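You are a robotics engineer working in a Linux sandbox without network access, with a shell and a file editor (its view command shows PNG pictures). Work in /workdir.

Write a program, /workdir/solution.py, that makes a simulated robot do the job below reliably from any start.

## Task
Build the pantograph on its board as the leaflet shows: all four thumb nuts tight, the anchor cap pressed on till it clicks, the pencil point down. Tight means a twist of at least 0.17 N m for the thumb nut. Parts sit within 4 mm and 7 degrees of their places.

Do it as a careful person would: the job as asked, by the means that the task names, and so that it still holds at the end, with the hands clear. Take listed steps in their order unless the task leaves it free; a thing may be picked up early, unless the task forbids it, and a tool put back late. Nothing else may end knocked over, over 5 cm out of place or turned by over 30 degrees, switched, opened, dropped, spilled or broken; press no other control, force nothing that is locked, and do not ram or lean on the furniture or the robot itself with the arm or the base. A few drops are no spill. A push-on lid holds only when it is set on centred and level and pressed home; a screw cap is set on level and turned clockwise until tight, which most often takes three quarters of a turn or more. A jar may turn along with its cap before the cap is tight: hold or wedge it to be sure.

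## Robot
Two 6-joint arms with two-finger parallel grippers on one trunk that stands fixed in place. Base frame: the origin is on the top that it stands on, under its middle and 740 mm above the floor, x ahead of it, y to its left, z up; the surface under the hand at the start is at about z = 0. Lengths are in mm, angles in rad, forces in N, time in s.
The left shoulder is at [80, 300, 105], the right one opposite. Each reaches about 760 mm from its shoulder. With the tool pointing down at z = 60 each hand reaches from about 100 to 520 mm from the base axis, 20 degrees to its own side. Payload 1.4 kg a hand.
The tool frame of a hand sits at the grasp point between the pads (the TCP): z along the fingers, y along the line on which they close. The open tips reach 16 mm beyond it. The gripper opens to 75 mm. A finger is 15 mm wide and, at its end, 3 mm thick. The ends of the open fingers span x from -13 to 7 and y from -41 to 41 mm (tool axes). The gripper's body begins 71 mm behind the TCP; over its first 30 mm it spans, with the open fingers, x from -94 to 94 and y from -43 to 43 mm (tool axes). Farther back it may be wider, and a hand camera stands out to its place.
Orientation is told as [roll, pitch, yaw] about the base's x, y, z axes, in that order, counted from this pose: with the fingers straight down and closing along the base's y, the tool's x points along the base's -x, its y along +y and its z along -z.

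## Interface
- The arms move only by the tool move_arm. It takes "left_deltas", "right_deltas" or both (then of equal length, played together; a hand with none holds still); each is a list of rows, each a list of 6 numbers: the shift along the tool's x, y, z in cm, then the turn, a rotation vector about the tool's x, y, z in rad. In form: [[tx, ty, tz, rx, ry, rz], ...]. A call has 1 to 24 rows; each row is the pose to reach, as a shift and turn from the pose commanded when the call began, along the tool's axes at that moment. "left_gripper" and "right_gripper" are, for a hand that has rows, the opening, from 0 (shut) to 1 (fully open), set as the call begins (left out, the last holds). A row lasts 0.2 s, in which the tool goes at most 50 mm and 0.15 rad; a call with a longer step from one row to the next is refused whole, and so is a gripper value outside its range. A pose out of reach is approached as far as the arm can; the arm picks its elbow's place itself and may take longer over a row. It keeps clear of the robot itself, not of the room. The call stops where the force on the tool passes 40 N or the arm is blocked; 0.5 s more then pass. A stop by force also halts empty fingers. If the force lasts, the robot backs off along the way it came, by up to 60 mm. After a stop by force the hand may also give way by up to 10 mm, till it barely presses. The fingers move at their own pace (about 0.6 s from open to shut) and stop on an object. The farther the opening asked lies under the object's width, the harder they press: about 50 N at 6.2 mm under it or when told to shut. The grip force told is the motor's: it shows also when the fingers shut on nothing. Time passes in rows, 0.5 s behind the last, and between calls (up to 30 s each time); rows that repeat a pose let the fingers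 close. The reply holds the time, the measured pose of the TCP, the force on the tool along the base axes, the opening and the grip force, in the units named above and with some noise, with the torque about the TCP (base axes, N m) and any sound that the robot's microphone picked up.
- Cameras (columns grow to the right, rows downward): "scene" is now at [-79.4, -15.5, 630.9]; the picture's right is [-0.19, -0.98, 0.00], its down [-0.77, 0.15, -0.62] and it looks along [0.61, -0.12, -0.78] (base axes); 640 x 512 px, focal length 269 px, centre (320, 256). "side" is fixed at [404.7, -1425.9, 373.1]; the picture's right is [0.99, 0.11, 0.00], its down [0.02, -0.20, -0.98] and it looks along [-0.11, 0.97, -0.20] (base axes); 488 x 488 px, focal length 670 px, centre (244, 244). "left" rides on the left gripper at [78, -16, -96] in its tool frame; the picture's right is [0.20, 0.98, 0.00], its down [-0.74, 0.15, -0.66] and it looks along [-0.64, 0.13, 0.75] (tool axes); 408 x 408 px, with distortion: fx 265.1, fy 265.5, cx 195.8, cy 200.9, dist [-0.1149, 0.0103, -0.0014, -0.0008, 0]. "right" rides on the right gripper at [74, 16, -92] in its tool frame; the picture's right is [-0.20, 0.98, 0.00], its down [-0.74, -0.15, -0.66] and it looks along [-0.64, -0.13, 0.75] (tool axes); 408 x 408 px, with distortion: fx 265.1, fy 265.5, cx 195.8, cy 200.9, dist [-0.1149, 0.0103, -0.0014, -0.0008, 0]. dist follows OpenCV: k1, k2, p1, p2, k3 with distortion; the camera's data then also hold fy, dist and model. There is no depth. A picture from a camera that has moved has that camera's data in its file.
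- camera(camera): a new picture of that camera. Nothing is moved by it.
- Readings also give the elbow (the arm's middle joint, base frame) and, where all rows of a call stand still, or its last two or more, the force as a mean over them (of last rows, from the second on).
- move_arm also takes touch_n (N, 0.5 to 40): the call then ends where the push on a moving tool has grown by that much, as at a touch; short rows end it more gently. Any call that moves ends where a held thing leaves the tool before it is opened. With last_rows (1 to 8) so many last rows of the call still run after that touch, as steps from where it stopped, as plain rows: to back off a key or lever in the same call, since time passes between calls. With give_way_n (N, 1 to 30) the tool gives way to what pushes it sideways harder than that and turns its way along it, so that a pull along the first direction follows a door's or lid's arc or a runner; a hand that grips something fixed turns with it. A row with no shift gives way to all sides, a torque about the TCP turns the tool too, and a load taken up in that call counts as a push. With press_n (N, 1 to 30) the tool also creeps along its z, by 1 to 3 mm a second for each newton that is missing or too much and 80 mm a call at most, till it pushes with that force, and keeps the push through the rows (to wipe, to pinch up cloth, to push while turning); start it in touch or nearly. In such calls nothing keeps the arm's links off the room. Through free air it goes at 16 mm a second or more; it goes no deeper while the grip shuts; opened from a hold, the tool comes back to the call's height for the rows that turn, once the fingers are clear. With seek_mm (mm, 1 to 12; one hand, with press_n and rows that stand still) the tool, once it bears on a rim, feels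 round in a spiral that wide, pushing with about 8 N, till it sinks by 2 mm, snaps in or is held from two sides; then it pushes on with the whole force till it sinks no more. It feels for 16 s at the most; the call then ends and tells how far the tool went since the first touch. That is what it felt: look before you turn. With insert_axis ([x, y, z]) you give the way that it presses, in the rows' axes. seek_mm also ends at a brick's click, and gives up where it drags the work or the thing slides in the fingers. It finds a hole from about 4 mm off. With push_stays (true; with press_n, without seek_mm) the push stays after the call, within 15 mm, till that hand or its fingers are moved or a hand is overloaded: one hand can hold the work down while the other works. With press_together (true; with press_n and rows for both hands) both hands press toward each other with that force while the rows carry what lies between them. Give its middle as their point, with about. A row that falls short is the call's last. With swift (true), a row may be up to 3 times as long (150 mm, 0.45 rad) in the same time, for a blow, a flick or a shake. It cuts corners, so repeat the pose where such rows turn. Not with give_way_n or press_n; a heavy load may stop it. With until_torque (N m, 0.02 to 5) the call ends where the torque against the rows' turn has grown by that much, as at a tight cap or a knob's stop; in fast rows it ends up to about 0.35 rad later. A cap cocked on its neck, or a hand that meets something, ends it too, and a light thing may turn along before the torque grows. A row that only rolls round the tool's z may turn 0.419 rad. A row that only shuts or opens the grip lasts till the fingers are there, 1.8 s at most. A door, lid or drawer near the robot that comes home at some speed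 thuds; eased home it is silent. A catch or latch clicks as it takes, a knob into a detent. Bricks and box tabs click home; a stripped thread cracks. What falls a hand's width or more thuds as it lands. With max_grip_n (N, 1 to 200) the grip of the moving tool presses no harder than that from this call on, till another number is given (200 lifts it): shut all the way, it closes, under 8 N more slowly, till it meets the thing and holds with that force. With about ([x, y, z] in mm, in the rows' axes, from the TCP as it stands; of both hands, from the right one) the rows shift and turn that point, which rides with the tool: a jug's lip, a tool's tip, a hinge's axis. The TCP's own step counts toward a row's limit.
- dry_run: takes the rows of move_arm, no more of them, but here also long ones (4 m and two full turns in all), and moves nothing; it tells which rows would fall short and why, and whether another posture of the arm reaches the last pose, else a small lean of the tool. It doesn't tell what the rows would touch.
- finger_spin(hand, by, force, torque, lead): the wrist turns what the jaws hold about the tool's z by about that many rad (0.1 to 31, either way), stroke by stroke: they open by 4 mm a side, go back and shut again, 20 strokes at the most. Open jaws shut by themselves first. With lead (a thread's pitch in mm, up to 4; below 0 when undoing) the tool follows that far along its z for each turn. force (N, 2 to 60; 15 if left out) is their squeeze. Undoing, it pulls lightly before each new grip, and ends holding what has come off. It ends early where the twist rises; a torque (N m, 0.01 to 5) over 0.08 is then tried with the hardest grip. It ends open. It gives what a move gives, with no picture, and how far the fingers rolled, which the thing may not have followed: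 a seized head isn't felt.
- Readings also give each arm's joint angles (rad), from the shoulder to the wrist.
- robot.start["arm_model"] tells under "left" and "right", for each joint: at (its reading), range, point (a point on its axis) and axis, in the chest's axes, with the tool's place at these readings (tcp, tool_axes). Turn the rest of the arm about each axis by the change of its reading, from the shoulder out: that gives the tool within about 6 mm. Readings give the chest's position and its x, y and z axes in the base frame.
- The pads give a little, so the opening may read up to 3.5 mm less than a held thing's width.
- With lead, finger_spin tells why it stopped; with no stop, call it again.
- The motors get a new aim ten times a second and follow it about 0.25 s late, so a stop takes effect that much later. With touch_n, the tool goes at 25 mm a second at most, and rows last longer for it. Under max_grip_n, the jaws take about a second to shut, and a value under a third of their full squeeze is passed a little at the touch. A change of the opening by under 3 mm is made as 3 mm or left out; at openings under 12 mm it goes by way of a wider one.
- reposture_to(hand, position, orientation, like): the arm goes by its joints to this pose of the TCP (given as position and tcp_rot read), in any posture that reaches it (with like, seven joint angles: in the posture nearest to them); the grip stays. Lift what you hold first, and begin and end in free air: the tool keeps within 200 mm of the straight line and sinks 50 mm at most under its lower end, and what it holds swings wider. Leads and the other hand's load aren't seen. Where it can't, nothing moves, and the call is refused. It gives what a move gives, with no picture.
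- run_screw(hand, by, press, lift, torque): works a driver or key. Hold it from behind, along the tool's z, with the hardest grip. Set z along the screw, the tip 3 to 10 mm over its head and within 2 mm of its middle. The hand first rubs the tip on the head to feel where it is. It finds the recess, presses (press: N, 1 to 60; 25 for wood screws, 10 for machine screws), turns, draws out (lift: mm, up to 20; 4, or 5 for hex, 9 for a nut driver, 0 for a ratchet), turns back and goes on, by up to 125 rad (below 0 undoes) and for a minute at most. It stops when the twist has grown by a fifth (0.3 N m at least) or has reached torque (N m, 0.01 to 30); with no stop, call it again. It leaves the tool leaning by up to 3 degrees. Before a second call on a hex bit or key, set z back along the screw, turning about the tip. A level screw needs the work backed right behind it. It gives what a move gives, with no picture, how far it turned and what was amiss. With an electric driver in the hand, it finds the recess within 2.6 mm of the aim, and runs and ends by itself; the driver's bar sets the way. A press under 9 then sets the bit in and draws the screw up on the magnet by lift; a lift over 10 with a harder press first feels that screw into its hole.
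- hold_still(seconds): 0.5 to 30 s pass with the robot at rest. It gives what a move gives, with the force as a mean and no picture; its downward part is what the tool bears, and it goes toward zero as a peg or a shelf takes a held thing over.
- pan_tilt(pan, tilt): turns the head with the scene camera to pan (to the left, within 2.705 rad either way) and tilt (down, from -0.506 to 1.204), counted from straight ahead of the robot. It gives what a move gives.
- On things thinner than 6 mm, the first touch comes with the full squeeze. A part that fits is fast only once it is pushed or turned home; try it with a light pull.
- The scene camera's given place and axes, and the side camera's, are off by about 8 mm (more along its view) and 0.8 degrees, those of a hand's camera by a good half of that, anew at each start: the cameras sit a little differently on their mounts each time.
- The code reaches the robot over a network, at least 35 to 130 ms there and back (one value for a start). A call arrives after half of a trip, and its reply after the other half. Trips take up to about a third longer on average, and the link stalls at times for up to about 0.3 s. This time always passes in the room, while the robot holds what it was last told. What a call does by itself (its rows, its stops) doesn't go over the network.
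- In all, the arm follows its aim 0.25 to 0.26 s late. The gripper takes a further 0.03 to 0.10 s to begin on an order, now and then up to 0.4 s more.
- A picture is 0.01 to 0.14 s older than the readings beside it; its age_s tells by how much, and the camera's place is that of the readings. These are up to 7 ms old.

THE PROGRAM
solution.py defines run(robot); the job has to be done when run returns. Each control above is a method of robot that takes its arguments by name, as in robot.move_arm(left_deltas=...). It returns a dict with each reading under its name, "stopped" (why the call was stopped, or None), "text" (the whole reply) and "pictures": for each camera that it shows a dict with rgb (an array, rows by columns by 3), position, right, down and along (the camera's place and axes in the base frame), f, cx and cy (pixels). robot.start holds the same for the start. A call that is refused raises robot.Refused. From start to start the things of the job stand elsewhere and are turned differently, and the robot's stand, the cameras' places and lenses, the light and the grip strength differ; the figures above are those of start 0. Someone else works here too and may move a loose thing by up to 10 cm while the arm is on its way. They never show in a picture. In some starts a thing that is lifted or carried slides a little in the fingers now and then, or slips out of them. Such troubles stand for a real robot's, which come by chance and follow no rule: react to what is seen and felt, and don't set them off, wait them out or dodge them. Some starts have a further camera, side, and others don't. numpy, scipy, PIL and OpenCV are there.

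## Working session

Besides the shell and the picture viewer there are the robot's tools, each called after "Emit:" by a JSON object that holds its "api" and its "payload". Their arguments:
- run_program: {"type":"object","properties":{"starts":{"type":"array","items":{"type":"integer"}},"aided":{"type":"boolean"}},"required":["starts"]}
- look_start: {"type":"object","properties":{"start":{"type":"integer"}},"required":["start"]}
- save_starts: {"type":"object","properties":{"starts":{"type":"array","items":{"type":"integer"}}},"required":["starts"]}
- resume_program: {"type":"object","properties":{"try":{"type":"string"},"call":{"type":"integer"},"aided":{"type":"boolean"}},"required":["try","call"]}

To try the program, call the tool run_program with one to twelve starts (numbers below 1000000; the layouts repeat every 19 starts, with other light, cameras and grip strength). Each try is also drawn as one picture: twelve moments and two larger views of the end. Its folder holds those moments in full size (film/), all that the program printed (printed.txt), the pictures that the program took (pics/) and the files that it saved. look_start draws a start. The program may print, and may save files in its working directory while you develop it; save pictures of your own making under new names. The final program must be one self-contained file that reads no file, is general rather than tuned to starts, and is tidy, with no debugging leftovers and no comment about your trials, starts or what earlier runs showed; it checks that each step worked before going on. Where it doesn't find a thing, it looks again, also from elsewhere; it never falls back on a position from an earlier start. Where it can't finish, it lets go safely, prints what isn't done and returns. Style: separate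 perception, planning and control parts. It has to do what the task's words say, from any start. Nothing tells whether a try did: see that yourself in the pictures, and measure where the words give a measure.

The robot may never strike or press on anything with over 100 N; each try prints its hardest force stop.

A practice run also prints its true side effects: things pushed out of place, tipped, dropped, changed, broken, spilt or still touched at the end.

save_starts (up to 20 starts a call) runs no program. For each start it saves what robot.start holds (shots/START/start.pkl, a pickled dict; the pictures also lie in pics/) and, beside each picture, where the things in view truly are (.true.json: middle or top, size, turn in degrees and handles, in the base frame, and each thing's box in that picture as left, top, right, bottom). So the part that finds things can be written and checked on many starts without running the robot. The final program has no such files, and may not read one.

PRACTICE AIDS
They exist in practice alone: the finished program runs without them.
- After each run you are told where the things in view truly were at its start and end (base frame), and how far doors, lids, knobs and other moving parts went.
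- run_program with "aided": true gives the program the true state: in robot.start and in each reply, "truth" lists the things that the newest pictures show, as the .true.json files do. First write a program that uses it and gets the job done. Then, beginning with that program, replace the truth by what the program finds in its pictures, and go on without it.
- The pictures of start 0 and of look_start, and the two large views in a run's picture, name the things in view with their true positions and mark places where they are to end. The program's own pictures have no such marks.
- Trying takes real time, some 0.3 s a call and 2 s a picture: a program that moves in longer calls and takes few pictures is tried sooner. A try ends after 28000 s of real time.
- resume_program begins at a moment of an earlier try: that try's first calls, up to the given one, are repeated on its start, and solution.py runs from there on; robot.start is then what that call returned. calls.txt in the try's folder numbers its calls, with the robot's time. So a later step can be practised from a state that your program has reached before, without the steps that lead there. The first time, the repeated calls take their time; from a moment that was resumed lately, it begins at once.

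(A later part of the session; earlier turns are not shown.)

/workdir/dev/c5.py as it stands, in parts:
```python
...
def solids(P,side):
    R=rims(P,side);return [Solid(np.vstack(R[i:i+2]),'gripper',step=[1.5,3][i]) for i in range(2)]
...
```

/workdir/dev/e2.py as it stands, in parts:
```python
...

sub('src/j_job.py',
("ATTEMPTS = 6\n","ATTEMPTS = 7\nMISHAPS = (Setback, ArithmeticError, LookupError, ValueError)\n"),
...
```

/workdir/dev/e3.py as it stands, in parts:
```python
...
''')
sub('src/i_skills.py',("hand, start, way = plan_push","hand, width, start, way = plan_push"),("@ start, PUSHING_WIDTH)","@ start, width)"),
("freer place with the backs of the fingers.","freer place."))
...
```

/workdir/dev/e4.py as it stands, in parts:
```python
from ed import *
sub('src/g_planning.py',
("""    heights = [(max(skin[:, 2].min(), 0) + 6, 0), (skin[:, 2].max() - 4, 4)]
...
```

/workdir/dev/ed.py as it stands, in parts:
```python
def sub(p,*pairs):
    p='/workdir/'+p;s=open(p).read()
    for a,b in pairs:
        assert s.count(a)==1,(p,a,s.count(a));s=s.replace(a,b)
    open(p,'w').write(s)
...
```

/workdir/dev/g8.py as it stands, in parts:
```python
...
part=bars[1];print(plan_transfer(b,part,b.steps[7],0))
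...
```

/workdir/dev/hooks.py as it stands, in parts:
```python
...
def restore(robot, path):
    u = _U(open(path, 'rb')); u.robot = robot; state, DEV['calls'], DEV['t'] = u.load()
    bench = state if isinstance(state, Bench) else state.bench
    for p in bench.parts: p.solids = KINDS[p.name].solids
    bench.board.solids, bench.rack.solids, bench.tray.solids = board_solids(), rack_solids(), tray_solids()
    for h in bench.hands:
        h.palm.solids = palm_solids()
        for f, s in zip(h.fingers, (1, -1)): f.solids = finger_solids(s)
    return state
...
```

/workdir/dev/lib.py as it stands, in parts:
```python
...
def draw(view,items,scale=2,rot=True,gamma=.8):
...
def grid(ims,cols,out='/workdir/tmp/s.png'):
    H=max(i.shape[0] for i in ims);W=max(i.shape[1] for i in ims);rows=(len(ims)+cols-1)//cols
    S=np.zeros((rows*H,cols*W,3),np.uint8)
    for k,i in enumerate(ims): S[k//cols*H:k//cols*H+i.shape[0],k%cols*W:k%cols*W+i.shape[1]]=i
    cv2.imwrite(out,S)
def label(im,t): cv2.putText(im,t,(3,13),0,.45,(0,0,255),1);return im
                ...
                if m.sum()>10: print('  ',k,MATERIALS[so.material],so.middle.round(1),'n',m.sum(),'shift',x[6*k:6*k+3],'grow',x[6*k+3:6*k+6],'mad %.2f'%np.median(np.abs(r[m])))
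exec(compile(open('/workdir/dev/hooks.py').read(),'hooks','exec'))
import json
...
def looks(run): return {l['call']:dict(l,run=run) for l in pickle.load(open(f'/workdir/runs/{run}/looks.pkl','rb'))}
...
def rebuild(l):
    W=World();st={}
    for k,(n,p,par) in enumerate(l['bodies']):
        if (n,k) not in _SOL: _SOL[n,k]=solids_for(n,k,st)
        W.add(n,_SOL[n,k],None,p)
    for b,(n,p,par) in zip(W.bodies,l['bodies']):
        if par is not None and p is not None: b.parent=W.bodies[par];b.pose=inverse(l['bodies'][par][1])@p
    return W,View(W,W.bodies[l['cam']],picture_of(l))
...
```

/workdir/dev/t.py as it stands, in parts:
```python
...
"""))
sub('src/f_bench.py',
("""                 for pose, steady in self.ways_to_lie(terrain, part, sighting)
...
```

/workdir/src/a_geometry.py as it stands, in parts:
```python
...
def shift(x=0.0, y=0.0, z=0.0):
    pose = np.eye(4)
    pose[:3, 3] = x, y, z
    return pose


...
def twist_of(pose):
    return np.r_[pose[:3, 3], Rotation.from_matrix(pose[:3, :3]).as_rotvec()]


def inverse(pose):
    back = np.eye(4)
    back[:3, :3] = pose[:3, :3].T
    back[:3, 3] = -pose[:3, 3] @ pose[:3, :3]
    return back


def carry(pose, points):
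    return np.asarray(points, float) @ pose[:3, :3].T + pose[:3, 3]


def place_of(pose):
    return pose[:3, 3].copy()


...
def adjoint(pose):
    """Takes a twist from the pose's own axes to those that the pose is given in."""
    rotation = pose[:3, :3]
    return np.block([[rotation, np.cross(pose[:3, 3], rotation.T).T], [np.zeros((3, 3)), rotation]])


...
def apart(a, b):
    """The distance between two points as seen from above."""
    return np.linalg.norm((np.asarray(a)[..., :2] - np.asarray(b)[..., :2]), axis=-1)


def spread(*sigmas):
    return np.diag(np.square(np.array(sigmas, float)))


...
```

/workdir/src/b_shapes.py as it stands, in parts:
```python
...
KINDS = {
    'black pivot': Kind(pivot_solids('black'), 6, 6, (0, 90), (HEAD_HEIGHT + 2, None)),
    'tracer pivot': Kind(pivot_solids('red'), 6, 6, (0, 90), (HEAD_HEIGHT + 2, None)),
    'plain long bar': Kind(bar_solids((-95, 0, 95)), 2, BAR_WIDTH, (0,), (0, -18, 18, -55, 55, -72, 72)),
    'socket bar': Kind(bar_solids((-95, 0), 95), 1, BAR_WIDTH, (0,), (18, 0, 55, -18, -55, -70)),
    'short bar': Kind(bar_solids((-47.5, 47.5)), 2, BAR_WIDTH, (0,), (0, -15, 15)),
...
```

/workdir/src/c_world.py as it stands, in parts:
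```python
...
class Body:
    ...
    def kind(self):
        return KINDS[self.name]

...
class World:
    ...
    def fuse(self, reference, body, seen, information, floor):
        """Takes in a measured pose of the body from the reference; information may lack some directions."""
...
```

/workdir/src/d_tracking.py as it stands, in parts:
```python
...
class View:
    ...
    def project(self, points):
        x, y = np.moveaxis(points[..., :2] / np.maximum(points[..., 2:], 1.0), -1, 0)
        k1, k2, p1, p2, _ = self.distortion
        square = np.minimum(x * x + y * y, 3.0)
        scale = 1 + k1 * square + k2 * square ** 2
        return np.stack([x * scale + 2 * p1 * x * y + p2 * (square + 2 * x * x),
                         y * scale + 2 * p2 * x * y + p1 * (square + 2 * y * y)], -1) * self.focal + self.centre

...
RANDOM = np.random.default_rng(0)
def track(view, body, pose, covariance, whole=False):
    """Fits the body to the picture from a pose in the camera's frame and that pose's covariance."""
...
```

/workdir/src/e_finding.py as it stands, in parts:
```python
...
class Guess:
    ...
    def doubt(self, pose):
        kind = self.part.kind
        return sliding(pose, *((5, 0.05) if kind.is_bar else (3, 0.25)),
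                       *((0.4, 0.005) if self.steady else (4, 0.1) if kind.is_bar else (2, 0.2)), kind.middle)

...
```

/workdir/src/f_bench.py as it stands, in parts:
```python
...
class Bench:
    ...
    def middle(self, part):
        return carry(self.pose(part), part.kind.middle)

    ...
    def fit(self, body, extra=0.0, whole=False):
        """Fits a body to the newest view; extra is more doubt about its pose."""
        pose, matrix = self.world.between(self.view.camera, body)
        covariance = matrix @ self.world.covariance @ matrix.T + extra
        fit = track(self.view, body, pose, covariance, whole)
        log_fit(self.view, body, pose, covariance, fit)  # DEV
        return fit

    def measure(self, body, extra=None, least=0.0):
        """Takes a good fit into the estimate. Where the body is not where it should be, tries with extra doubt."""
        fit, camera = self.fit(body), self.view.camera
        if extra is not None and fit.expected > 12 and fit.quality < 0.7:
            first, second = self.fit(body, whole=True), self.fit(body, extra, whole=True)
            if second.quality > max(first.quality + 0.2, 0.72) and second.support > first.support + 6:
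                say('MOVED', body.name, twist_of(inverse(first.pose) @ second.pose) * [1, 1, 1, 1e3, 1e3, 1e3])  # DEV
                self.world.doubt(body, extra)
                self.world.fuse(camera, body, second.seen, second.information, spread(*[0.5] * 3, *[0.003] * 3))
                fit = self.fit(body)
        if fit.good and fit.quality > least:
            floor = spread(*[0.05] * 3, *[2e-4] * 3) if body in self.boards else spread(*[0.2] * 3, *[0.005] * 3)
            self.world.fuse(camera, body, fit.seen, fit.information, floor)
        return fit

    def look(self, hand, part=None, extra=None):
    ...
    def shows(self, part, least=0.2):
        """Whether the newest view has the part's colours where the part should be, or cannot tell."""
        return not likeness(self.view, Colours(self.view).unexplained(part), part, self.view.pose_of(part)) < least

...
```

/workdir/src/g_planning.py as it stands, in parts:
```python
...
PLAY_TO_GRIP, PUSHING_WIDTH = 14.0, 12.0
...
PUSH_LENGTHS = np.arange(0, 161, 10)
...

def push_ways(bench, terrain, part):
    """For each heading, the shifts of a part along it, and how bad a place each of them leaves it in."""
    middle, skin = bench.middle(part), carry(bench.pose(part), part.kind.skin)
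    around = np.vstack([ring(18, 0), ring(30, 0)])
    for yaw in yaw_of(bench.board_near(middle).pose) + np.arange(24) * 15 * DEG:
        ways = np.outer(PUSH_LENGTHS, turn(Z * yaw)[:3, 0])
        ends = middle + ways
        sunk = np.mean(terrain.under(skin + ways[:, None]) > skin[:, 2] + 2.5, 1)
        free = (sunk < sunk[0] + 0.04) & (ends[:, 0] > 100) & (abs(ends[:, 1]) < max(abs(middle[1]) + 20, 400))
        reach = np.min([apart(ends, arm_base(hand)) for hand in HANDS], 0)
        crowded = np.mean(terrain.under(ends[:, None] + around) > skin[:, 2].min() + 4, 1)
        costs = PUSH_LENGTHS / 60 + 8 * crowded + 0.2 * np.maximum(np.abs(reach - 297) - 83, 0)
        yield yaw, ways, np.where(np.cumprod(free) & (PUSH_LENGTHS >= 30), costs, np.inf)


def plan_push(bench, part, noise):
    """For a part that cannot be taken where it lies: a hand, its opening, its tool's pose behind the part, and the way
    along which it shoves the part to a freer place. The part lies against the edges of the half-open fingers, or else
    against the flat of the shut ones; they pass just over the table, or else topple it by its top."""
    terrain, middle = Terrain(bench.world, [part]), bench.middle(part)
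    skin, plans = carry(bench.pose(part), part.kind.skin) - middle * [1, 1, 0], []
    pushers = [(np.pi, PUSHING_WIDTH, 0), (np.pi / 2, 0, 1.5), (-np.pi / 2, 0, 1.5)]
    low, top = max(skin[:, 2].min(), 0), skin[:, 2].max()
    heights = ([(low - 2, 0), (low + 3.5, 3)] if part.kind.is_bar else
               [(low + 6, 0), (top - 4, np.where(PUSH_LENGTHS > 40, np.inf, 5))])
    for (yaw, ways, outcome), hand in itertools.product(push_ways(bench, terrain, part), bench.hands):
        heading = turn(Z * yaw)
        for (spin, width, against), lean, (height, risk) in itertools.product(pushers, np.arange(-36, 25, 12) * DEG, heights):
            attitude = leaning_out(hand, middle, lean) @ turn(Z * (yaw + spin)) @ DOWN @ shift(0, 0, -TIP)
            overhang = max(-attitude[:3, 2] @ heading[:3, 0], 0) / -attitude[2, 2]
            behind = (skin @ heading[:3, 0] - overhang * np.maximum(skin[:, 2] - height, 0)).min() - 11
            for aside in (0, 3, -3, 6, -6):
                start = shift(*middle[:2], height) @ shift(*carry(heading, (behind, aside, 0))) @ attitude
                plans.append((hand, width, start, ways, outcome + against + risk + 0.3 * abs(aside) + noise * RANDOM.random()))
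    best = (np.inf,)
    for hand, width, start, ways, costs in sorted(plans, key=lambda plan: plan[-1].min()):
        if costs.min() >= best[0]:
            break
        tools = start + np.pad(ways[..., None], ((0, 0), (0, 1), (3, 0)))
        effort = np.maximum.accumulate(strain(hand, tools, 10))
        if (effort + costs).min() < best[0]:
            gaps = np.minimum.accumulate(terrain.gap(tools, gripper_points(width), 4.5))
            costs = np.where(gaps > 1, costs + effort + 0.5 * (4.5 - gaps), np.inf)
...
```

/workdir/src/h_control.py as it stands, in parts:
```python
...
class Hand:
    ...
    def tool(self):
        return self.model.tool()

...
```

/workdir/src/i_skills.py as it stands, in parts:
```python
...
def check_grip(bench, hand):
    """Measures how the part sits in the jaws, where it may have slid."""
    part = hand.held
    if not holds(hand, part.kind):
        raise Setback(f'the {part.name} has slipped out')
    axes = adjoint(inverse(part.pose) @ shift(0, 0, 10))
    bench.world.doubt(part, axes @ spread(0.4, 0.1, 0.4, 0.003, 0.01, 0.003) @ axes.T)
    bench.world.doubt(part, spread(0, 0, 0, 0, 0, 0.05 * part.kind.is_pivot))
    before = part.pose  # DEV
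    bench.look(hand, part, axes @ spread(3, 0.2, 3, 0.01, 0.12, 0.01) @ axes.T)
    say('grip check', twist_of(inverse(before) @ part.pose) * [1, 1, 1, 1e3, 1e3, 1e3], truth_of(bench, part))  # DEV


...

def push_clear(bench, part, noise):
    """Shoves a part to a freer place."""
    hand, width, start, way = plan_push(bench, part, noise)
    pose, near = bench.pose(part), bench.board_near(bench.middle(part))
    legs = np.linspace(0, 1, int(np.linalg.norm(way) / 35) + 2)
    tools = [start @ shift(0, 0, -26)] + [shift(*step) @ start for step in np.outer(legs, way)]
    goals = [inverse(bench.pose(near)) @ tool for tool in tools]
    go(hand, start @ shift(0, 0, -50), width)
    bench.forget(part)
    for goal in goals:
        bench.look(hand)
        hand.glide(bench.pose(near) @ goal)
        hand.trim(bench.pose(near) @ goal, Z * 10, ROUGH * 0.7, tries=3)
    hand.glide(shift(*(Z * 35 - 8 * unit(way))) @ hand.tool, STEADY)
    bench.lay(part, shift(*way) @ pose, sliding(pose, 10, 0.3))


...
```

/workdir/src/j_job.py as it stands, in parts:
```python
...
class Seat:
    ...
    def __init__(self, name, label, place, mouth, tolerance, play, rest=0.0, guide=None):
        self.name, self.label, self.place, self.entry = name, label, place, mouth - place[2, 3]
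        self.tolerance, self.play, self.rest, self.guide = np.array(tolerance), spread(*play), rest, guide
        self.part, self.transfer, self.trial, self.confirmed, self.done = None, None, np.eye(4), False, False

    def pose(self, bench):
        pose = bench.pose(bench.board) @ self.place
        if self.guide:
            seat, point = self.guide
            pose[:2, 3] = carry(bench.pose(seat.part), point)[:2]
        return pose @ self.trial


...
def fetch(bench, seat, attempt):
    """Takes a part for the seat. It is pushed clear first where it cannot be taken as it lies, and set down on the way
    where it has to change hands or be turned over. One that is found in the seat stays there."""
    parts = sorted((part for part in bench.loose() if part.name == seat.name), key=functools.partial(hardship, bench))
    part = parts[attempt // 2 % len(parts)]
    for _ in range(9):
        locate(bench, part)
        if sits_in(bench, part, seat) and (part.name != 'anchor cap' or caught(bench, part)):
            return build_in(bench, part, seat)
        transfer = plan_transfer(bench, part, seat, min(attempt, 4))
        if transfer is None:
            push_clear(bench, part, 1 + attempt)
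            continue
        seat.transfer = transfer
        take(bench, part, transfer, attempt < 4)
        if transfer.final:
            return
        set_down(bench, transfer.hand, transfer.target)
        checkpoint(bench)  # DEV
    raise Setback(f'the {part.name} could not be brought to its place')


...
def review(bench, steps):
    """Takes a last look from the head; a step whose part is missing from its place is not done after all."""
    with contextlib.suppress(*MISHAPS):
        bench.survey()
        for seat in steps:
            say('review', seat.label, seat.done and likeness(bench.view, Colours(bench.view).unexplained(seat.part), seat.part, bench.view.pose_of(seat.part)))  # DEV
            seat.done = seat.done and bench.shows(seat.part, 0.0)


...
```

```bash
cd /workdir; cp -r src old/src_ctx13; cd dev; cat > e1.py <<'EOF'
from ed import *
sub('src/i_skills.py',
 ('''    """Measures how the part sits in the jaws, where it may have slid."""
''','''    """Measures how the part sits in the jaws, where it may have slid down or swung."""
'''),
 ('''    axes = adjoint(inverse(part.pose) @ shift(0, 0, 10))
    bench.world.doubt(part, axes @ spread(0.4, 0.1''','''    axes, slide = adjoint(inverse(part.pose) @ shift(0, 0, 10)), np.r_[hand.tool[2, :3] * [4, 0, 4], 0, 0, 0]
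    bench.world.doubt(part, axes @ spread(0.4, 0.1'''),
 ('''axes @ spread(3, 0.2, 3, 0.01, 0.12, 0.01) @ axes.T)''','''axes @ (spread(0.8, 0.2, 0.8, 0.01, 0.12, 0.01) + np.outer(slide, slide)) @ axes.T)'''),
 ('''def push_clear(bench, part, noise):
    """Shoves a part to a freer place."""
    hand, width, start, way = plan_push(bench, part, noise)
''','''def push_clear(bench, part, tried, noise):
    """Shoves a part to a freer place, and notes that among the places tried."""
    hand, width, start, way = plan_push(bench, part, tried, noise)
    tried.append(bench.middle(part) + way)
'''))
sub('src/f_bench.py',
 ('''                self.world.fuse(camera, body, second.seen, second.information, spread(*[0.5] * 3, *[0.003] * 3))
''','''                floor = spread(*[0.5] * 3, *[0.003] * 3) + self.depth_doubt(body, second.pose)
                self.world.fuse(camera, body, second.seen, second.information, floor)
'''),
 ('''            self.world.fuse(camera, body, fit.seen, fit.information, floor)
        return fit
''','''            self.world.fuse(camera, body, fit.seen, fit.information, floor + self.depth_doubt(body, fit.pose))
        return fit

    def depth_doubt(self, body, pose):
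        """A part's size in the picture tells little of its distance, as glare and shade shift its edges by a pixel."""
        ray = place_of(inverse(pose)) - body.solids[0].middle
        error = np.r_[ray * np.linalg.norm(ray) / (self.view.focal[0] * body.solids[0].radius), 0, 0, 0]
        return np.outer(error, error) * (body.name in KINDS)
'''))
sub('src/g_planning.py',
 ('''def push_ways(bench, terrain, part):
    """For each heading, the shifts of a part along it, and how bad a place each of them leaves it in."""
''','''def push_ways(bench, terrain, part, tried):
    """For each heading, the shifts of a part along it, and how bad a place each of them leaves it in. Places that
    have been tried count as bad ones."""
'''),
 ('''        costs = PUSH_LENGTHS / 60 + 8 * crowded + 0.2 * np.maximum(np.abs(reach - 297) - 83, 0)
''','''        costs = (PUSH_LENGTHS / 60 + 8 * crowded + np.interp(reach, (199, 214, 380, 700), (3, 0, 0, 64))
                 + sum(np.interp(apart(ends, place), (0, 50), (5, 0)) for place in tried))
'''),
 ('''def plan_push(bench, part, noise):''','''def plan_push(bench, part, tried, noise):'''),
 ('''The part lies against the edges of the half-open fingers, or else
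    against the flat of the shut ones; they pass just over the table, or else topple it by its top."""''',
  '''The part lies against the edges of the half-open fingers, or else
    against the shut ones; they pass just over the table, or else topple it by its top."""'''),
 ('''    pushers = [(np.pi, PUSHING_WIDTH, 0), (np.pi / 2, 0, 1.5), (-np.pi / 2, 0, 1.5)]''',
  '''    pushers = [(np.pi, PUSHING_WIDTH, 0), (np.pi / 2, 0, 1.5), (-np.pi / 2, 0, 1.5), (np.pi, 0, 3)]'''),
 ('''push_ways(bench, terrain, part), bench.hands):''','''push_ways(bench, terrain, part, tried), bench.hands):'''),
 ('''            for aside in (0, 3, -3, 6, -6):
                start = shift(*middle[:2], height) @ shift(*carry(heading, (behind, aside, 0))) @ attitude
                plans.append((hand, width, start, ways, outcome + against + risk + 0.3 * abs(aside) + noise * RANDOM.random()))
''','''            across = skin[skin[:, 2] > height] @ heading[:3, 1]
            for aside in (0, 3, -3, 6, -6):
                if min(across.max() - aside, aside - across.min()) > width / 2 + 1:
                    start = shift(*middle[:2], height) @ shift(*carry(heading, (behind, aside, 0))) @ attitude
                    costs = outcome + against + risk + 0.3 * abs(aside) + noise * RANDOM.random()
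                    plans.append((hand, width, start, ways, costs))
'''))
sub('src/j_job.py',
 ('''        self.part, self.transfer, self.trial, self.confirmed, self.done = None, None, np.eye(4), False, False
''','''        self.part, self.transfer, self.pushes, self.trial = None, None, [], np.eye(4)
        self.confirmed = self.done = False
'''),
 ('''push_clear(bench, part, 1 + attempt)''','''push_clear(bench, part, seat.pushes, 1 + attempt)'''),
 ('''            seat.done = seat.done and bench.shows(seat.part, 0.0)''','''            seat.done = seat.done and (seat.part.kind.is_pivot or bench.shows(seat.part, 0.0))'''))
sub('dev/hooks.py',
 ('''    for p in bench.parts: p.solids''','''    for s in getattr(bench, 'steps', []):
        if not hasattr(s, 'pushes'): s.pushes = []
        if not hasattr(s, 'confirmed'): s.confirmed = s.part is not None
    for p in bench.parts: p.solids'''))
EOF
python e1.py; cd ..; ./build.sh; cat dev/lib.py; cat dev/g8.py; cat res.sh
```

```text
2655 solution.py
import glob,pickle,sys,time
for f in sorted(glob.glob('/workdir/src/[a-y]_*.py')): exec(compile(open(f).read(),f,'exec'))
np.set_printoptions(precision=2,suppress=True,linewidth=200)
def cam_pose(c):
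    T=shift(*c['position']);R=np.array([c['right'],c['down'],c['along']]).T;u,_,vt=np.linalg.svd(R);T[:3,:3]=u@vt;return T
def draw(view,items,scale=2,rot=True,gamma=.8):
    im=(255*(((view.image-10)/255).clip(0,1))**gamma).astype(np.uint8)[...,::-1]
    im=cv2.resize(im,None,fx=scale,fy=scale,interpolation=cv2.INTER_CUBIC)
    for body,pose in items:
        o=Outline(view,body,pose)
        if len(o.points)<1: continue
        seen,found,off,n=o.measure(pose,2);px=o.trace(pose)[0]
        for p,s,f,d in zip(px,seen,found,off):
            if s: cv2.circle(im,tuple((((p+.5)*scale-.5)*8).round().astype(int).tolist()),8,(0,255,0) if f and abs(d)<.9 else (0,0,255),-1,shift=3)
    return im[::-1,::-1].copy() if rot and im.shape[0]==im.shape[1] else im
def grid(ims,cols,out='/workdir/tmp/s.png'):
    H=max(i.shape[0] for i in ims);W=max(i.shape[1] for i in ims);rows=(len(ims)+cols-1)//cols
    S=np.zeros((rows*H,cols*W,3),np.uint8)
    for k,i in enumerate(ims): S[k//cols*H:k//cols*H+i.shape[0],k%cols*W:k%cols*W+i.shape[1]]=i
    cv2.imwrite(out,S)
def label(im,t): cv2.putText(im,t,(3,13),0,.45,(0,0,255),1);return im
class ShapeStats:
    """per-solid shift and stretch (mm at the solid's rim) that the pictures ask for; the pose per picture is free within cov"""
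    def __init__(s): s.d={}
    def add(s,view,body,pose,cov,reach=3,key=None,skip_resting=True):
        o=Outline(view,body,pose)
        if len(o.points)<6: return
        seen,found,off,n=o.measure(pose,reach);M=np.einsum('ni,nij->nj',n,o.motion(pose));ns=len(body.solids)
        A=np.zeros((len(off),ns*6))
        for i,so in enumerate(o.dev[0]):
            k=body.solids.index(so);half=np.maximum(np.ptp(so.vertices,axis=0)/2,1e-3)
            A[i,6*k:6*k+3]=M[i,:3];A[i,6*k+3:6*k+6]=M[i,:3]*(o.points[i]-so.middle)/half
            if so.flat: A[i,6*k+2]=A[i,6*k+5]=0
        ok=found&~(o.dev[1]&skip_resting)
        s.d.setdefault(key or body.name,(body,[]))[1].append((A[ok],M[ok],off[ok],cov))
    def report(s):
        for name,(body,L) in s.d.items():
            x=np.zeros(L[0][0].shape[1]);ps=[np.zeros(6) for _ in L]
            for sc in(2,1,.7,.5,.5):
                H=np.eye(len(x))*4;g=np.zeros(len(x));rs=[];st=[]
                for (A,M,off,cov),p in zip(L,ps):
                    r=off-A@x-M@p;w=1/(1+(r/sc)**2)/.5**2;rs.append(r)
                    Hi=np.linalg.inv(M.T@(M*w[:,None])+np.linalg.inv(cov+np.eye(6)*1e-10));Bm=A.T@(M*w[:,None])
                    H+=A.T@(A*w[:,None])-Bm@Hi@Bm.T;g+=A.T@(w*off)-Bm@Hi@(M.T@(w*off));st.append((Hi,w))
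                x=np.linalg.solve(H,g);ps=[Hi@(M.T@(w*(off-A@x))) for (A,M,off,cov),(Hi,w) in zip(L,st)]
            AA=np.vstack([l[0] for l in L]);r=np.concatenate(rs);print(name,len(L),'pictures')
            for k,so in enumerate(body.solids):
                m=np.abs(AA[:,6*k:6*k+3]).sum(1)>0
                if m.sum()>10: print('  ',k,MATERIALS[so.material],so.middle.round(1),'n',m.sum(),'shift',x[6*k:6*k+3],'grow',x[6*k+3:6*k+6],'mad %.2f'%np.median(np.abs(r[m])))
exec(compile(open('/workdir/dev/hooks.py').read(),'hooks','exec'))
import json
def load_state(path): return _load(path)
def _load(path):
    u=_U(open(path,'rb'));u.robot=None;return u.load()[0]
def load_pic(run,call,cam):
    f=glob.glob(f'/workdir/runs/{run}/pics/*{call:03d}_{cam}.png')[0];p=json.load(open(f[:-4]+'.json'));p['rgb']=cv2.imread(f)[...,::-1].copy();return p
_PICS={}
def looks(run): return {l['call']:dict(l,run=run) for l in pickle.load(open(f'/workdir/runs/{run}/looks.pkl','rb'))}
def picture_of(l):
    if l['run'] not in _PICS:
        _PICS[l['run']]={}
        for f in sorted(glob.glob(f"/workdir/runs/{l['run']}/pics/*.json")):
            j=json.load(open(f))
            if 'position' in j: _PICS[l['run']][tuple(j['position']),j.get('age_s'),tuple(j['along'])]=f[:-5]+'.png'
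    i=l['info'];return dict(i,rgb=cv2.imread(_PICS[l['run']][tuple(np.array(i['position']).tolist()),i.get('age_s'),tuple(np.array(i['along']).tolist())])[...,::-1].copy())
def solids_for(name,k,state):
    if name=='finger': state['f']=-state.get('f',-1);return finger_solids(state['f'])
    if name in KINDS: return KINDS[name].solids
    f={'palm':palm_solids,'pantograph board':board_solids,'bar board':rack_solids,'pivot board':tray_solids,'stand':stand_solids,'leaflet':leaflet_solids}.get(name)
    return f() if f else []
_SOL={}
def rebuild(l):
    W=World();st={}
    for k,(n,p,par) in enumerate(l['bodies']):
        if (n,k) not in _SOL: _SOL[n,k]=solids_for(n,k,st)
        W.add(n,_SOL[n,k],None,p)
    for b,(n,p,par) in zip(W.bodies,l['bodies']):
        if par is not None and p is not None: b.parent=W.bodies[par];b.pose=inverse(l['bodies'][par][1])@p
    return W,View(W,W.bodies[l['cam']],picture_of(l))
def bench_of(l,W=None):
    """a Bench for one recorded look; with W (an earlier one's bench) only the camera, fingers and boards are moved"""
    if W is None:
        W,v=rebuild(l);B=object.__new__(Bench);B.world=W;n=lambda s:[b for b in W.bodies if b.name==s][0]
        B.board,B.rack,B.tray,B.stand,B.leaflet=map(n,('pantograph board','bar board','pivot board','stand','leaflet'));B.boards=[B.board,B.rack,B.tray]
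        B.parts=[b for b in W.bodies if b.name in KINDS];B.seated=[p for p in B.parts if p.parent is B.board];B.hands=[];B.view=v;return B
    B=W
    for b,(n,p,par) in zip(B.world.bodies,l['bodies']):
        if n not in KINDS and p is not None: b.pose=inverse(B.world.pose(b.parent))@p
    B.view=View(B.world,B.world.bodies[l['cam']],picture_of(l));return B
from lib import *
os.chdir('/tmp')
import lib; lib.say=print
b=load_state('/workdir/runs/039_start73/state225.pkl')
bars=sorted([p for p in b.loose() if p.name=='short bar'],key=functools.partial(hardship,b));print([b.middle(p) for p in bars])
t=time.time();print(plan_transfer(b,bars[0],b.steps[5],0),time.time()-t)
b.forget(bars[0]);b.forget([p for p in b.loose() if p.name=='socket bar'][0])
part=bars[1];print(plan_transfer(b,part,b.steps[7],0))
for k in range(4):
    t=time.time();hand,w,start,way=plan_push(b,part,1+k);print(time.time()-t,hand.model.joints_to_read(start),hand.model.joints_to_read(shift(0,0,45)@start))
    try: r=route(hand,shift(0,0,45)@start,w,0);print([len(x) for x in r],r[2][-1])
    except Setback as e: print(e)
    p0=part.pose;part.pose=inverse(b.pose(part.parent))@shift(*way)@b.pose(part);plan_transfer(b,part,b.steps[7],0);part.pose=p0
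#!/bin/bash
# res.sh RUN_S CALL [steps end] : build a program that resumes from a checkpoint
cd /workdir
cat > exp/res.py <<X
def run(robot):
    robot = Counting(robot)
    bench = restore(robot, '/workdir/runs/${1/_/_start}/state$2.pkl')
    try:
        work(bench, bench.steps[:${3:-99}])
    except Setback as s:
        tell('STOP', s)
    checkpoint(bench)
X
./build.sh exp/res.py
```

```bash
cd /workdir/dev; cat x7.py; echo ----; cat x9.py; echo ----; cat z2.py; echo; ./lg 041_81 1150 1330 'line up' 200 | head -60; grep -n "c75[0-9]\|c76[0-9]" ../runs/041_start81/log.txt | cut -c1-220
```

```text
import glob,re,os
for run in sorted(glob.glob('/workdir/runs/03[2-9]_*')+glob.glob('/workdir/runs/04*_*')):
    if not os.path.exists(run+'/log.txt'): continue
    L=[re.sub(r'\s+',' ',l.replace('np.float64','')).strip() for l in open(run+'/log.txt')]
    for k,l in enumerate(L):
        if 'MOVED' in l and 'board' not in l:
            nxt=[x for x in L[k:k+4] if 'grip check' in x]
            if not nxt: continue
            prev=[x for x in L[:k] if 'true-est' in x][-1];notin=any('NOT IN' in x for x in L[k-3:k])
            print(os.path.basename(run).replace('start',''),l.split()[1],' '.join(l.split()[3:5])[:11],'AFTERPUSH' if notin else '',nxt[0].split('grip check')[1].replace('true-est','=>'),'| was',prev.split('true-est')[1])
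----
import glob,re,os,collections
C=collections.Counter()
for run in sorted(glob.glob('/workdir/runs/039_*')+glob.glob('/workdir/runs/041_*')):
    L=[re.sub(r'\s+',' ',l).strip() for l in open(run+'/log.txt')]
    for k,l in enumerate(L):
        if 'grip check' in l:
            last=L[k-1].split(';')[-1].split(':')[-1].split();name=last[0].strip('!');C[name,last[0][0]=='!']+=1
            if last[0][0]=='!': print(os.path.basename(run),l.split()[1],*last,l.split('true-est')[-1])
print(sorted(C.items()))
----
# z2.py RUN call[:name] ... zoomed crop of the held (or named nearest) part at its estimated pose
exec(open('lib.py').read())
ims=[]
for a in sys.argv[1:]:
    if '_' in a and ':' not in a: run=a.replace('_','_start');L=looks(run);continue
    c,*name=a.split(':');l=L[int(c)];W,v=rebuild(l)
    k=l['held'] if not name else min([k for k,b in enumerate(W.bodies) if b.name.startswith(name[0]) and b.known],key=lambda k:np.linalg.norm(place_of(W.pose(W.bodies[k]))-place_of(l['tool'])))
    b=W.bodies[k];pose=v.pose_of(b);px=v.project(carry(pose,np.vstack([s.vertices for s in b.solids])));mid=((px.min(0)+px.max(0))/2).round().astype(int);h=int(max(np.ptp(px,axis=0).max()/2+14,30));sc=360//(2*h)+1
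    im=draw(v,[(b,pose)],sc,False,.55);im=cv2.copyMakeBorder(im,*[h*sc]*4,0)[mid[1]*sc:(mid[1]+2*h)*sc,mid[0]*sc:(mid[0]+2*h)*sc][::-1,::-1]
    ims.append(label(cv2.resize(im,(360,360),interpolation=cv2.INTER_AREA),a))
grid(ims,min(5,len(ims)))

1159.2 c635 look 635 l: thumb_nut 50 q0.80 d0.4/1; board 19 q0.75 d1.6/4; pivot_board 44 q0.78 d1.0/2
1159.2 c635 drift 0.2
1161.5 c637 look 637 l: thumb_nut 52 q0.66 d0.4/3; thumb_nut 52 q0.66 d0.4/3; thumb_nut 52 q0.68 d0.7/4; board 17 q0.89 d0.6/2; pivot_board 39 q0.85 d0.9/3; !thumb_nut 52 q0.55 d0.9/3; !thumb_nut 52 q
1163.0 c638 drift 0.2
1165.0 c640 look 640 l: board 15 q0.75 d0.8/2; pivot_board 31 q0.88 d0.4/1; !thumb_nut 44 q0.43 d0.2/1; !thumb_nut 44 q0.43 d0.2/1; !thumb_nut 44 q0.38 d0.4/1
1166.5 c642 look 642 l: board 16 q0.88 d0.2/1; pivot_board 30 q0.87 d0.2/1; !thumb_nut 43 q0.41 d0.3/2
1166.5 c642 before grip true-est [-0.1 -0.5] low 18.0/17.8 tilt 0/0
1168.9 c644 gripped 23.1 60.3
1168.9 c644 in hand [ 0.97 0.24 0.68 -0.16 0.9 -0.33]
1170.9 c646 look 646 l: board 15 q0.88 d1.2/4; pivot_board 34 q0.92 d1.2/3; thumb_nut 32 q0.58 d0.4/21; thumb_nut 32 q0.58 d0.4/20; thumb_nut 32 q0.58 d1.0/77
1170.9 c646 grip check [ -0.3 0.06 0.11 0.28 -19.04 -0.13] true-est [ 0.4 -0.1] low 36.0/35.3 tilt 0/1
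1177.7 c649 MOVED thumb nut [-4.09 -0.35 2.14 -8.08 10.12 0.01]
1177.7 c649 look 649 l: board 41 q0.98 d0.4/2; plain_long_bar 48 q0.88 d0.6/1; socket_bar 31 q0.97 d0.1/1; short_bar 12 q0.77 d0.2/3; thumb_nut 45 q0.76 d0.1/3; thumb_nut 29 q0.60 d0.7/6; thumb_nut 29
1177.7 c649 grip check [-4.83 -0.41 2.61 -7.92 4.68 6.95] true-est [2.4 4.2] low 69.0/71.4 tilt 2/1
1180.2 c651 look 651 l: board 33 q0.85 d0.2/1; plain_long_bar 45 q0.87 d0.3/0; socket_bar 32 q0.74 d0.1/2; thumb_nut 48 q0.60 d0.5/3
1180.2 c651 offset [-1.89 0.72 10.84 6.63 6.48 0. ] true-est [2.7 3.8] low 53.0/55.6 tilt 2/1
1183.1 c654 look 654 l: board 35 q0.77 d0.2/1; plain_long_bar 45 q0.93 d0.3/0; socket_bar 30 q0.63 d0.3/1; !thumb_nut 48 q0.47 d0.2/1
1183.1 c654 offset [-0.46 -0.09 11.33 -3.35 -2.83 0. ] true-est [3.2 4.4] low 54.0/56.1 tilt 1/0
1184.6 c656 look 656 l: board 35 q0.80 d0.2/1; plain_long_bar 45 q0.91 d0.2/0; socket_bar 31 q0.75 d0.3/2; thumb_nut 49 q0.62 d0.1/0
1184.6 c656 offset [-0.2 -0.68 11.3 -5.56 -2.48 0. ] true-est [2.6 4.6] low 54.0/56.1 tilt 1/0
1186.2 c658 look 658 l: board 35 q0.81 d0.1/0; plain_long_bar 45 q0.89 d0.1/0; socket_bar 31 q0.72 d0.3/2; thumb_nut 48 q0.57 d0.3/2
1186.2 c658 offset [-0.21 -0.59 11.31 -5.53 -2.46 -0. ] true-est [2.7 4.6] low 54.0/56.1 tilt 1/0
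1188.1 c659 sunk 1.5
1188.1 c660 look 660 l: board 35 q0.77 d0.6/2; plain_long_bar 45 q0.89 d0.2/0; socket_bar 30 q0.73 d0.2/2; !thumb_nut 49 q0.48 d0.1/3
1188.1 c660 offset [ 0.04 -0.48 9.97 -1.25 -1.52 -0. ] true-est [2.6 4.3] low 53.0/54.8 tilt 1/0
1189.8 c661 sunk 3.5
1189.8 c662 look 662 l: board 36 q0.78 d0.3/1; plain_long_bar 45 q0.91 d0.1/0; socket_bar 31 q0.71 d0.3/1; thumb_nut 49 q0.56 d0.2/1
1189.8 c662 offset [ 0.49 -0.82 9.97 -1.99 -3.74 -0. ] true-est [3. 4.3] low 53.0/54.8 tilt 1/0
1189.8 c662 NOT IN thumb nut
1192.1 c664 look 664 l: board 48 q0.98 d0.7/1; plain_long_bar 44 q0.85 d0.5/1; socket_bar 26 q0.92 d0.3/1; thumb_nut 46 q0.74 d0.5/1; thumb_nut 31 q0.81 d0.2/2
1192.1 c664 grip check [ 0.01 -0.13 -0.04 -1.57 1.29 1.25] true-est [2.9 4.8] low 70.0/72.6 tilt 1/0
1194.2 c666 look 666 l: board 28 q0.97 d0.3/1; plain_long_bar 46 q0.91 d0.2/1; socket_bar 30 q0.84 d0.3/1; thumb_nut 48 q0.63 d0.2/1
1194.2 c666 offset [-1.05 -0.07 15.08 3.02 4.67 -0. ] true-est [2.6 4.8] low 57.0/59.9 tilt 2/0
1198.3 c670 look 670 l: board 26 q0.96 d0.5/1; plain_long_bar 46 q0.89 d0.1/0; socket_bar 30 q0.96 d0.4/1; thumb_nut 49 q0.68 d0.1/0
1198.3 c670 offset [ 0.14 -1.74 15.24 -21.77 -2.46 -0. ] true-est [2.7 5. ] low 58.0/59.9 tilt 1/1
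1199.8 c672 look 672 l: board 24 q0.96 d0.1/1; plain_long_bar 47 q0.94 d0.1/0; socket_bar 30 q0.96 d0.3/0; !short_bar 9 q0.70 d0.2/3; thumb_nut 49 q0.56 d0.1/1
1199.8 c672 offset [ 0.02 -0.05 14.94 -15.57 -1.73 -0. ] true-est [2. 4.] low 58.0/59.7 tilt 1/1
1201.3 c674 look 674 l: board 25 q0.96 d0.1/0; plain_long_bar 46 q0.94 d0.3/1; socket_bar 30 q0.96 d0.2/1; !thumb_nut 49 q0.54 d0.1/0
1201.3 c674 offset [ 0.03 -0.91 15.15 -18.52 -0.77 -0. ] true-est [2.4 4.5] low 58.0/59.9 tilt 1/1
1203.4 c675 sunk 1.5
1203.4 c676 look 676 l: board 30 q0.74 d0.4/1; plain_long_bar 47 q0.86 d0.1/0; socket_bar 31 q0.84 d0.4/1; !thumb_nut 50 q0.53 d0.1/0
1203.4 c676 offset [ 0.24 -0.47 9.9 -4.65 0.9 0. ] true-est [2.4 4.1] low 53.0/54.7 tilt 1/0
1205.2 c677 sunk 3.5
1205.2 c678 look 678 l: board 31 q0.75 d0.3/1; plain_long_bar 47 q0.86 d0.2/0; socket_bar 31 q0.84 d0.4/1; !thumb_nut 50 q0.51 d0.2/0
1205.2 c678 offset [ 0.85 -0.89 9.73 -2.73 -1.34 0. ] true-est [1.7 4. ] low 53.0/54.6 tilt 1/0
1205.2 c678 NOT IN thumb nut
1207.5 c680 look 680 l: board 49 q0.98 d0.3/1; plain_long_bar 47 q0.90 d0.8/1; socket_bar 26 q0.89 d0.4/1; !short_bar 9 q0.80 d0.2/2; thumb_nut 45 q0.75 d0.2/1; thumb_nut 31 q0.75 d0.3/5
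1207.5 c680 grip check [-0.2 -0.08 0.1 0.06 4.41 -0.22] true-est [2.3 4.2] low 72.0/74.5 tilt 1/0
1209.7 c682 look 682 l: board 26 q0.81 d0.1/0; plain_long_bar 47 q0.92 d0.1/0; socket_bar 32 q0.88 d0.4/1; !short_bar 9 q0.70 d0.2/2; !thumb_nut 49 q0.51 d0.1/0
1209.7 c682 offset [ 0.27 1.93 13.1 6.98 6.6 -0. ] true-est [2.1 4.3] low 55.0/57.9 tilt 2/1
1212.6 c685 look 685 l: board 27 q0.75 d0.2/1; plain_long_bar 46 q0.87 d0.1/0; socket_bar 30 q0.89 d0.3/1; !thumb_nut 49 q0.55 d0.2/1
1212.6 c685 offset [ -0.25 -0.78 12.85 -13.3 9.92 -0. ] true-est [2.5 4.4] low 55.0/57.6 tilt 1/1
1214.5 c686 sunk 1.5
1214.5 c687 look 687 l: board 29 q0.73 d0.4/1; plain_long_bar 46 q0.89 d0.2/1; socket_bar 29 q0.88 d0.2/1; !thumb_nut 50 q0.48 d0.2/2
1214.5 c687 offset [ 0.07 -0.47 9.77 -7.02 10.76 0. ] true-est [2.5 4. ] low 52.0/54.5 tilt 2/1
1216.2 c688 sunk 3.5
1216.2 c689 look 689 l: board 29 q0.73 d0.3/1; plain_long_bar 46 q0.89 d0.3/1; socket_bar 29 q0.88 d0.2/1; !thumb_nut 50 q0.53 d0.2/1
1216.2 c689 offset [ 0.43 -0.5 9.69 -5.54 10.63 0. ] true-est [2.2 3.7] low 52.0/54.5 tilt 2/1
1216.2 c689 NOT IN thumb nut
1218.5 c691 look 691 l: board 33 q0.97 d0.2/3; plain_long_bar 49 q0.92 d0.8/0; socket_bar 28 q0.97 d0.4/1; short_bar 13 q0.79 d0.3/2; thumb_nut 45 q0.62 d0.2/1; thumb_nut 30 q0.74 d0.1/7
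689:1302.7 c750   look 750 l: pivot_board 10 q0.91 d0.1/0; thumb_nut 52 q0.75 d0.1/1
690:1302.7 c750 before grip true-est [ 1.6 -1.5] low 0.0/0.2 tilt 0/0
691:1305.1 c752 gripped 23.8 60.4
692:1305.1 c752 in hand [ 0.61 -0.69  0.27  2.48  4.91  2.51]
693:1307.1 c754   look 754 l: pivot_board 13 q0.84 d0.3/0; thumb_nut 30 q0.74 d0.5/3
694:1307.1 c754 grip check [-0.16 -0.01  0.3   0.2  -3.44 -2.12] true-est [ 1.4 -1.5] low 14.0/14.7 tilt 1/0
695:1317.2 c758   look 758 l: board 43 q0.95 d0.8/2; plain_long_bar 56 q0.95 d0.4/2; socket_bar 35 q0.92 d0.2/0; short_bar 27 q0.86 d0.2/1; thumb_nut 52 q0.70 d0.2/2; !thumb_nut 29 q0.03 d0.3/0; !thumb_nut 29 q0.03 d0.3/
696:1317.2 c758 grip check [ 0.    0.   -0.    0.    0.02 -0.02] true-est [0.1 1.9] low 65.0/71.2 tilt 1/1
697:1319.5 c760   look 760 l: board 37 q0.97 d0.3/1; plain_long_bar 48 q0.96 d0.2/0; socket_bar 32 q0.91 d0.2/0; short_bar 19 q0.70 d0.1/1; thumb_nut 52 q0.81 d0.2/1
698:1319.5 c760 offset [-0.83 -0.15 11.59  7.82  3.98 -0.  ] true-est [0.3 1.7] low 51.0/56.4 tilt 1/1
699:1319.5 c760 line up [  0.9    0.49   0.91  -5.95 -16.46  -0.07]
700:1321.1 c762   look 762 l: board 38 q0.97 d0.2/1; plain_long_bar 43 q0.93 d0.3/0; socket_bar 34 q0.94 d0.1/1; short_bar 19 q0.65 d0.1/1; thumb_nut 52 q0.85 d0.1/1
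701:1321.1 c762 offset [-0.73 -0.15 11.66  2.81  4.2  -0.  ] true-est [0.3 1.6] low 51.0/56.5 tilt 1/0
702:1321.1 c762 line up [  0.87   0.38   0.84  -2.53 -13.42  -0.08]
703:1322.6 c764   look 764 l: board 38 q0.97 d0.2/0; plain_long_bar 43 q0.93 d0.1/0; socket_bar 34 q0.94 d0.1/1; short_bar 19 q0.75 d0.1/1; thumb_nut 52 q0.79 d0.1/1
704:1322.6 c764 offset [-0.7  -0.12 11.63  2.91  4.21 -0.  ] true-est [0.3 1.6] low 51.0/56.4 tilt 1/0
705:1322.6 c764 line up [  0.86   0.34   0.87  -2.57 -13.42  -0.08]
706:1324.1 c766   look 766 l: board 38 q0.95 d0.1/0; plain_long_bar 43 q0.93 d0.1/1; socket_bar 34 q0.97 d0.1/1; short_bar 19 q0.70 d0.1/1; thumb_nut 52 q0.79 d0.1/1
707:1324.1 c766 offset [-0.71 -0.08 11.65  2.88  4.21 -0.  ] true-est [0.4 1.5] low 51.0/56.5 tilt 1/0
708:1324.1 c766 line up [  0.9    0.32   0.85  -2.57 -13.46  -0.08]
709:1325.6 c768   look 768 l: board 38 q0.95 d0.1/0; plain_long_bar 43 q0.93 d0.1/1; socket_bar 34 q0.94 d0.1/0; short_bar 19 q0.80 d0.1/1; thumb_nut 52 q0.72 d0.1/1
710:1325.6 c768 offset [-0.69 -0.08 11.63  2.8   4.09 -0.  ] true-est [0.3 1.5] low 51.0/56.4 tilt 1/0
711:1325.6 c768 line up [  0.88   0.31   0.87  -2.56 -13.27  -0.08]
```

```bash
cd /workdir/dev; cat > y1.py <<'EOF'
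exec(open('lib.py').read())
import re
for run in sorted(glob.glob('/workdir/runs/039_*')+glob.glob('/workdir/runs/041_*')):
    run=os.path.basename(run);L=looks(run);txt=open(f'/workdir/runs/{run}/log.txt').read().splitlines()
    for k,line in enumerate(txt):
        if 'grip check' not in line: continue
        c=int(line.split()[1][1:])
        if c not in L: continue
        l=L[c];fits=[f for f in l['fits'] if f[0]==l['held']]
        if len(fits)<3: continue
        old='MOVED' in txt[k-2] and 'board' not in txt[k-2]
        W,v=rebuild(l);b=W.bodies[l['held']];_,p,cov=fits[0][:3]
        b.pose=inverse(W.pose(b.parent))@W.pose(v.camera)@p
        inhand=inverse(l['tool'])@W.pose(b)
        axes,slide=adjoint(inverse(inhand)@shift(0,0,10)),np.r_[l['tool'][2,:3]*[4,0,4],0,0,0]
        extra=axes@(spread(0.8,0.2,0.8,0.01,0.12,0.01)+np.outer(slide,slide))@axes.T
        first,second=track(v,b,p,cov,True),track(v,b,p,cov+extra,True)
        new=second.quality>max(first.quality+0.2,0.72) and second.support>first.support+6
        if old or new or first.quality<0.4:
            d=place_of(W.pose(v.camera)@second.pose)-place_of(W.pose(v.camera)@p)
            print(run[:3],run[9:],c,b.name,'old',old,'new',new,'q %.2f %.2f'%(first.quality,second.quality),d.round(1),line.split('true-est')[-1])
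EOF
time python y1.py
```

```text
039 57 747 thumb nut old True new False q 0.90 0.84 [0.3 0.2 2.4]  [0.1 1. ] low 15.0/23.2 tilt 178/177
039 65 83 black pivot old True new True q 0.50 0.89 [0.6 1.9 9.2]  [ 0.1 -1.7] low 29.0/34.0 tilt 1/7
041 79 48 black pivot old False new False q 0.37 0.35 [ 1.3 -1.8  0.3]  [ 2.3 -2.9] low 48.0/51.3 tilt 0/1
041 79 63 black pivot old True new True q 0.14 0.75 [-2.2  1.6 -9. ]  [ 4.5 -4.6] low 47.0/44.6 tilt 4/11
041 79 75 black pivot old False new False q 0.16 0.59 [-1.2  6.7 -5.3]  [ 2.4 -3.4] low 53.0/51.3 tilt 6/3
041 79 89 black pivot old True new True q 0.35 0.74 [ -1.4   3.6 -10.4]  [ 3.8 -5.7] low 53.0/42.6 tilt 5/16
041 79 103 black pivot old True new True q 0.08 0.95 [ 3.7 -8.2 10.5]  [-1.8  7.6] low 59.0/55.6 tilt 20/12
041 81 170 black pivot old False new True q 0.49 0.74 [-0.4  2.8  5.9]  [ 0.3 -0.1] low 17.0/17.3 tilt 1/0
041 81 649 thumb nut old True new False q 0.60 0.64 [-1.1 -1.3  1. ]  [2.4 4.2] low 69.0/71.4 tilt 2/1
041 81 758 thumb nut old False new False q 0.03 0.59 [ 1.4  1.2 -5.6]  [0.1 1.9] low 65.0/71.2 tilt 1/1
041 81 787 thumb nut old True new True q 0.07 0.74 [-0.6  0.7 -3.6]  [ 2.7 -3.8] low 17.0/20.0 tilt 1/1
041 83 594 thumb nut old False new False q 0.39 0.48 [-1.8  2.3 -1. ]  [-1.3  1.9] low 77.0/77.7 tilt 0/1
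real	0m27.139s
user	0m23.702s
sys	0m1.147s
```

```bash
cd /workdir/dev; cat > y2.py <<'EOF'
exec(open('lib.py').read())
ims=[]
for run,c in (('039_start65',83),('041_start81',170),('041_start81',758),('041_start83',594)):
        l=looks(run)[c];fits=[f for f in l['fits'] if f[0]==l['held']]
        W,v=rebuild(l);b=W.bodies[l['held']];_,p,cov=fits[0][:3]
        b.pose=inverse(W.pose(b.parent))@W.pose(v.camera)@p
        inhand=inverse(l['tool'])@W.pose(b)
        axes,slide=adjoint(inverse(inhand)@shift(0,0,10)),np.r_[l['tool'][2,:3]*[4,0,4],0,0,0]
        extra=axes@(spread(0.8,0.2,0.8,0.01,0.12,0.01)+np.outer(slide,slide))@axes.T
        first,second=track(v,b,p,cov,True),track(v,b,p,cov+extra,True)
        print(run,c,first.quality,first.support,second.quality,second.support,twist_of(inverse(p)@second.pose))
        px=v.project(carry(p,np.vstack([s.vertices for s in b.solids])));mid=((px.min(0)+px.max(0))/2).round().astype(int);h=int(max(np.ptp(px,axis=0).max()/2+20,30));sc=360//(2*h)+1
        for pose in first.pose,second.pose:
            im=draw(v,[(b,pose)],sc,False,.55);im=cv2.copyMakeBorder(im,*[h*sc]*4,0)[mid[1]*sc:(mid[1]+2*h)*sc,mid[0]*sc:(mid[0]+2*h)*sc][::-1,::-1]
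            ims.append(label(cv2.resize(im,(360,360),interpolation=cv2.INTER_AREA),run[9:]+' %d'%c))
grid(ims,4)
EOF
python y2.py
```

```text
039_start65 83 0.6 15.0 0.735973597359736 22.3 [-4.8  -0.21  5.23  0.01  0.18  0.06]
041_start81 170 0.59375 19.0 0.7067137809187279 20.0 [-2.74 -0.97  5.92 -0.07  0.21 -0.08]
041_start81 758 0.03378378378378378 1.0 0.5559006211180123 17.9 [ 1.75 -0.13 -5.6  -0.01 -0.1  -0.  ]
041_start83 594 0.39285714285714285 11.0 0.4827586206896552 14.0 [ 2.94  0.12 -1.05  0.   -0.18  0.  ]
```

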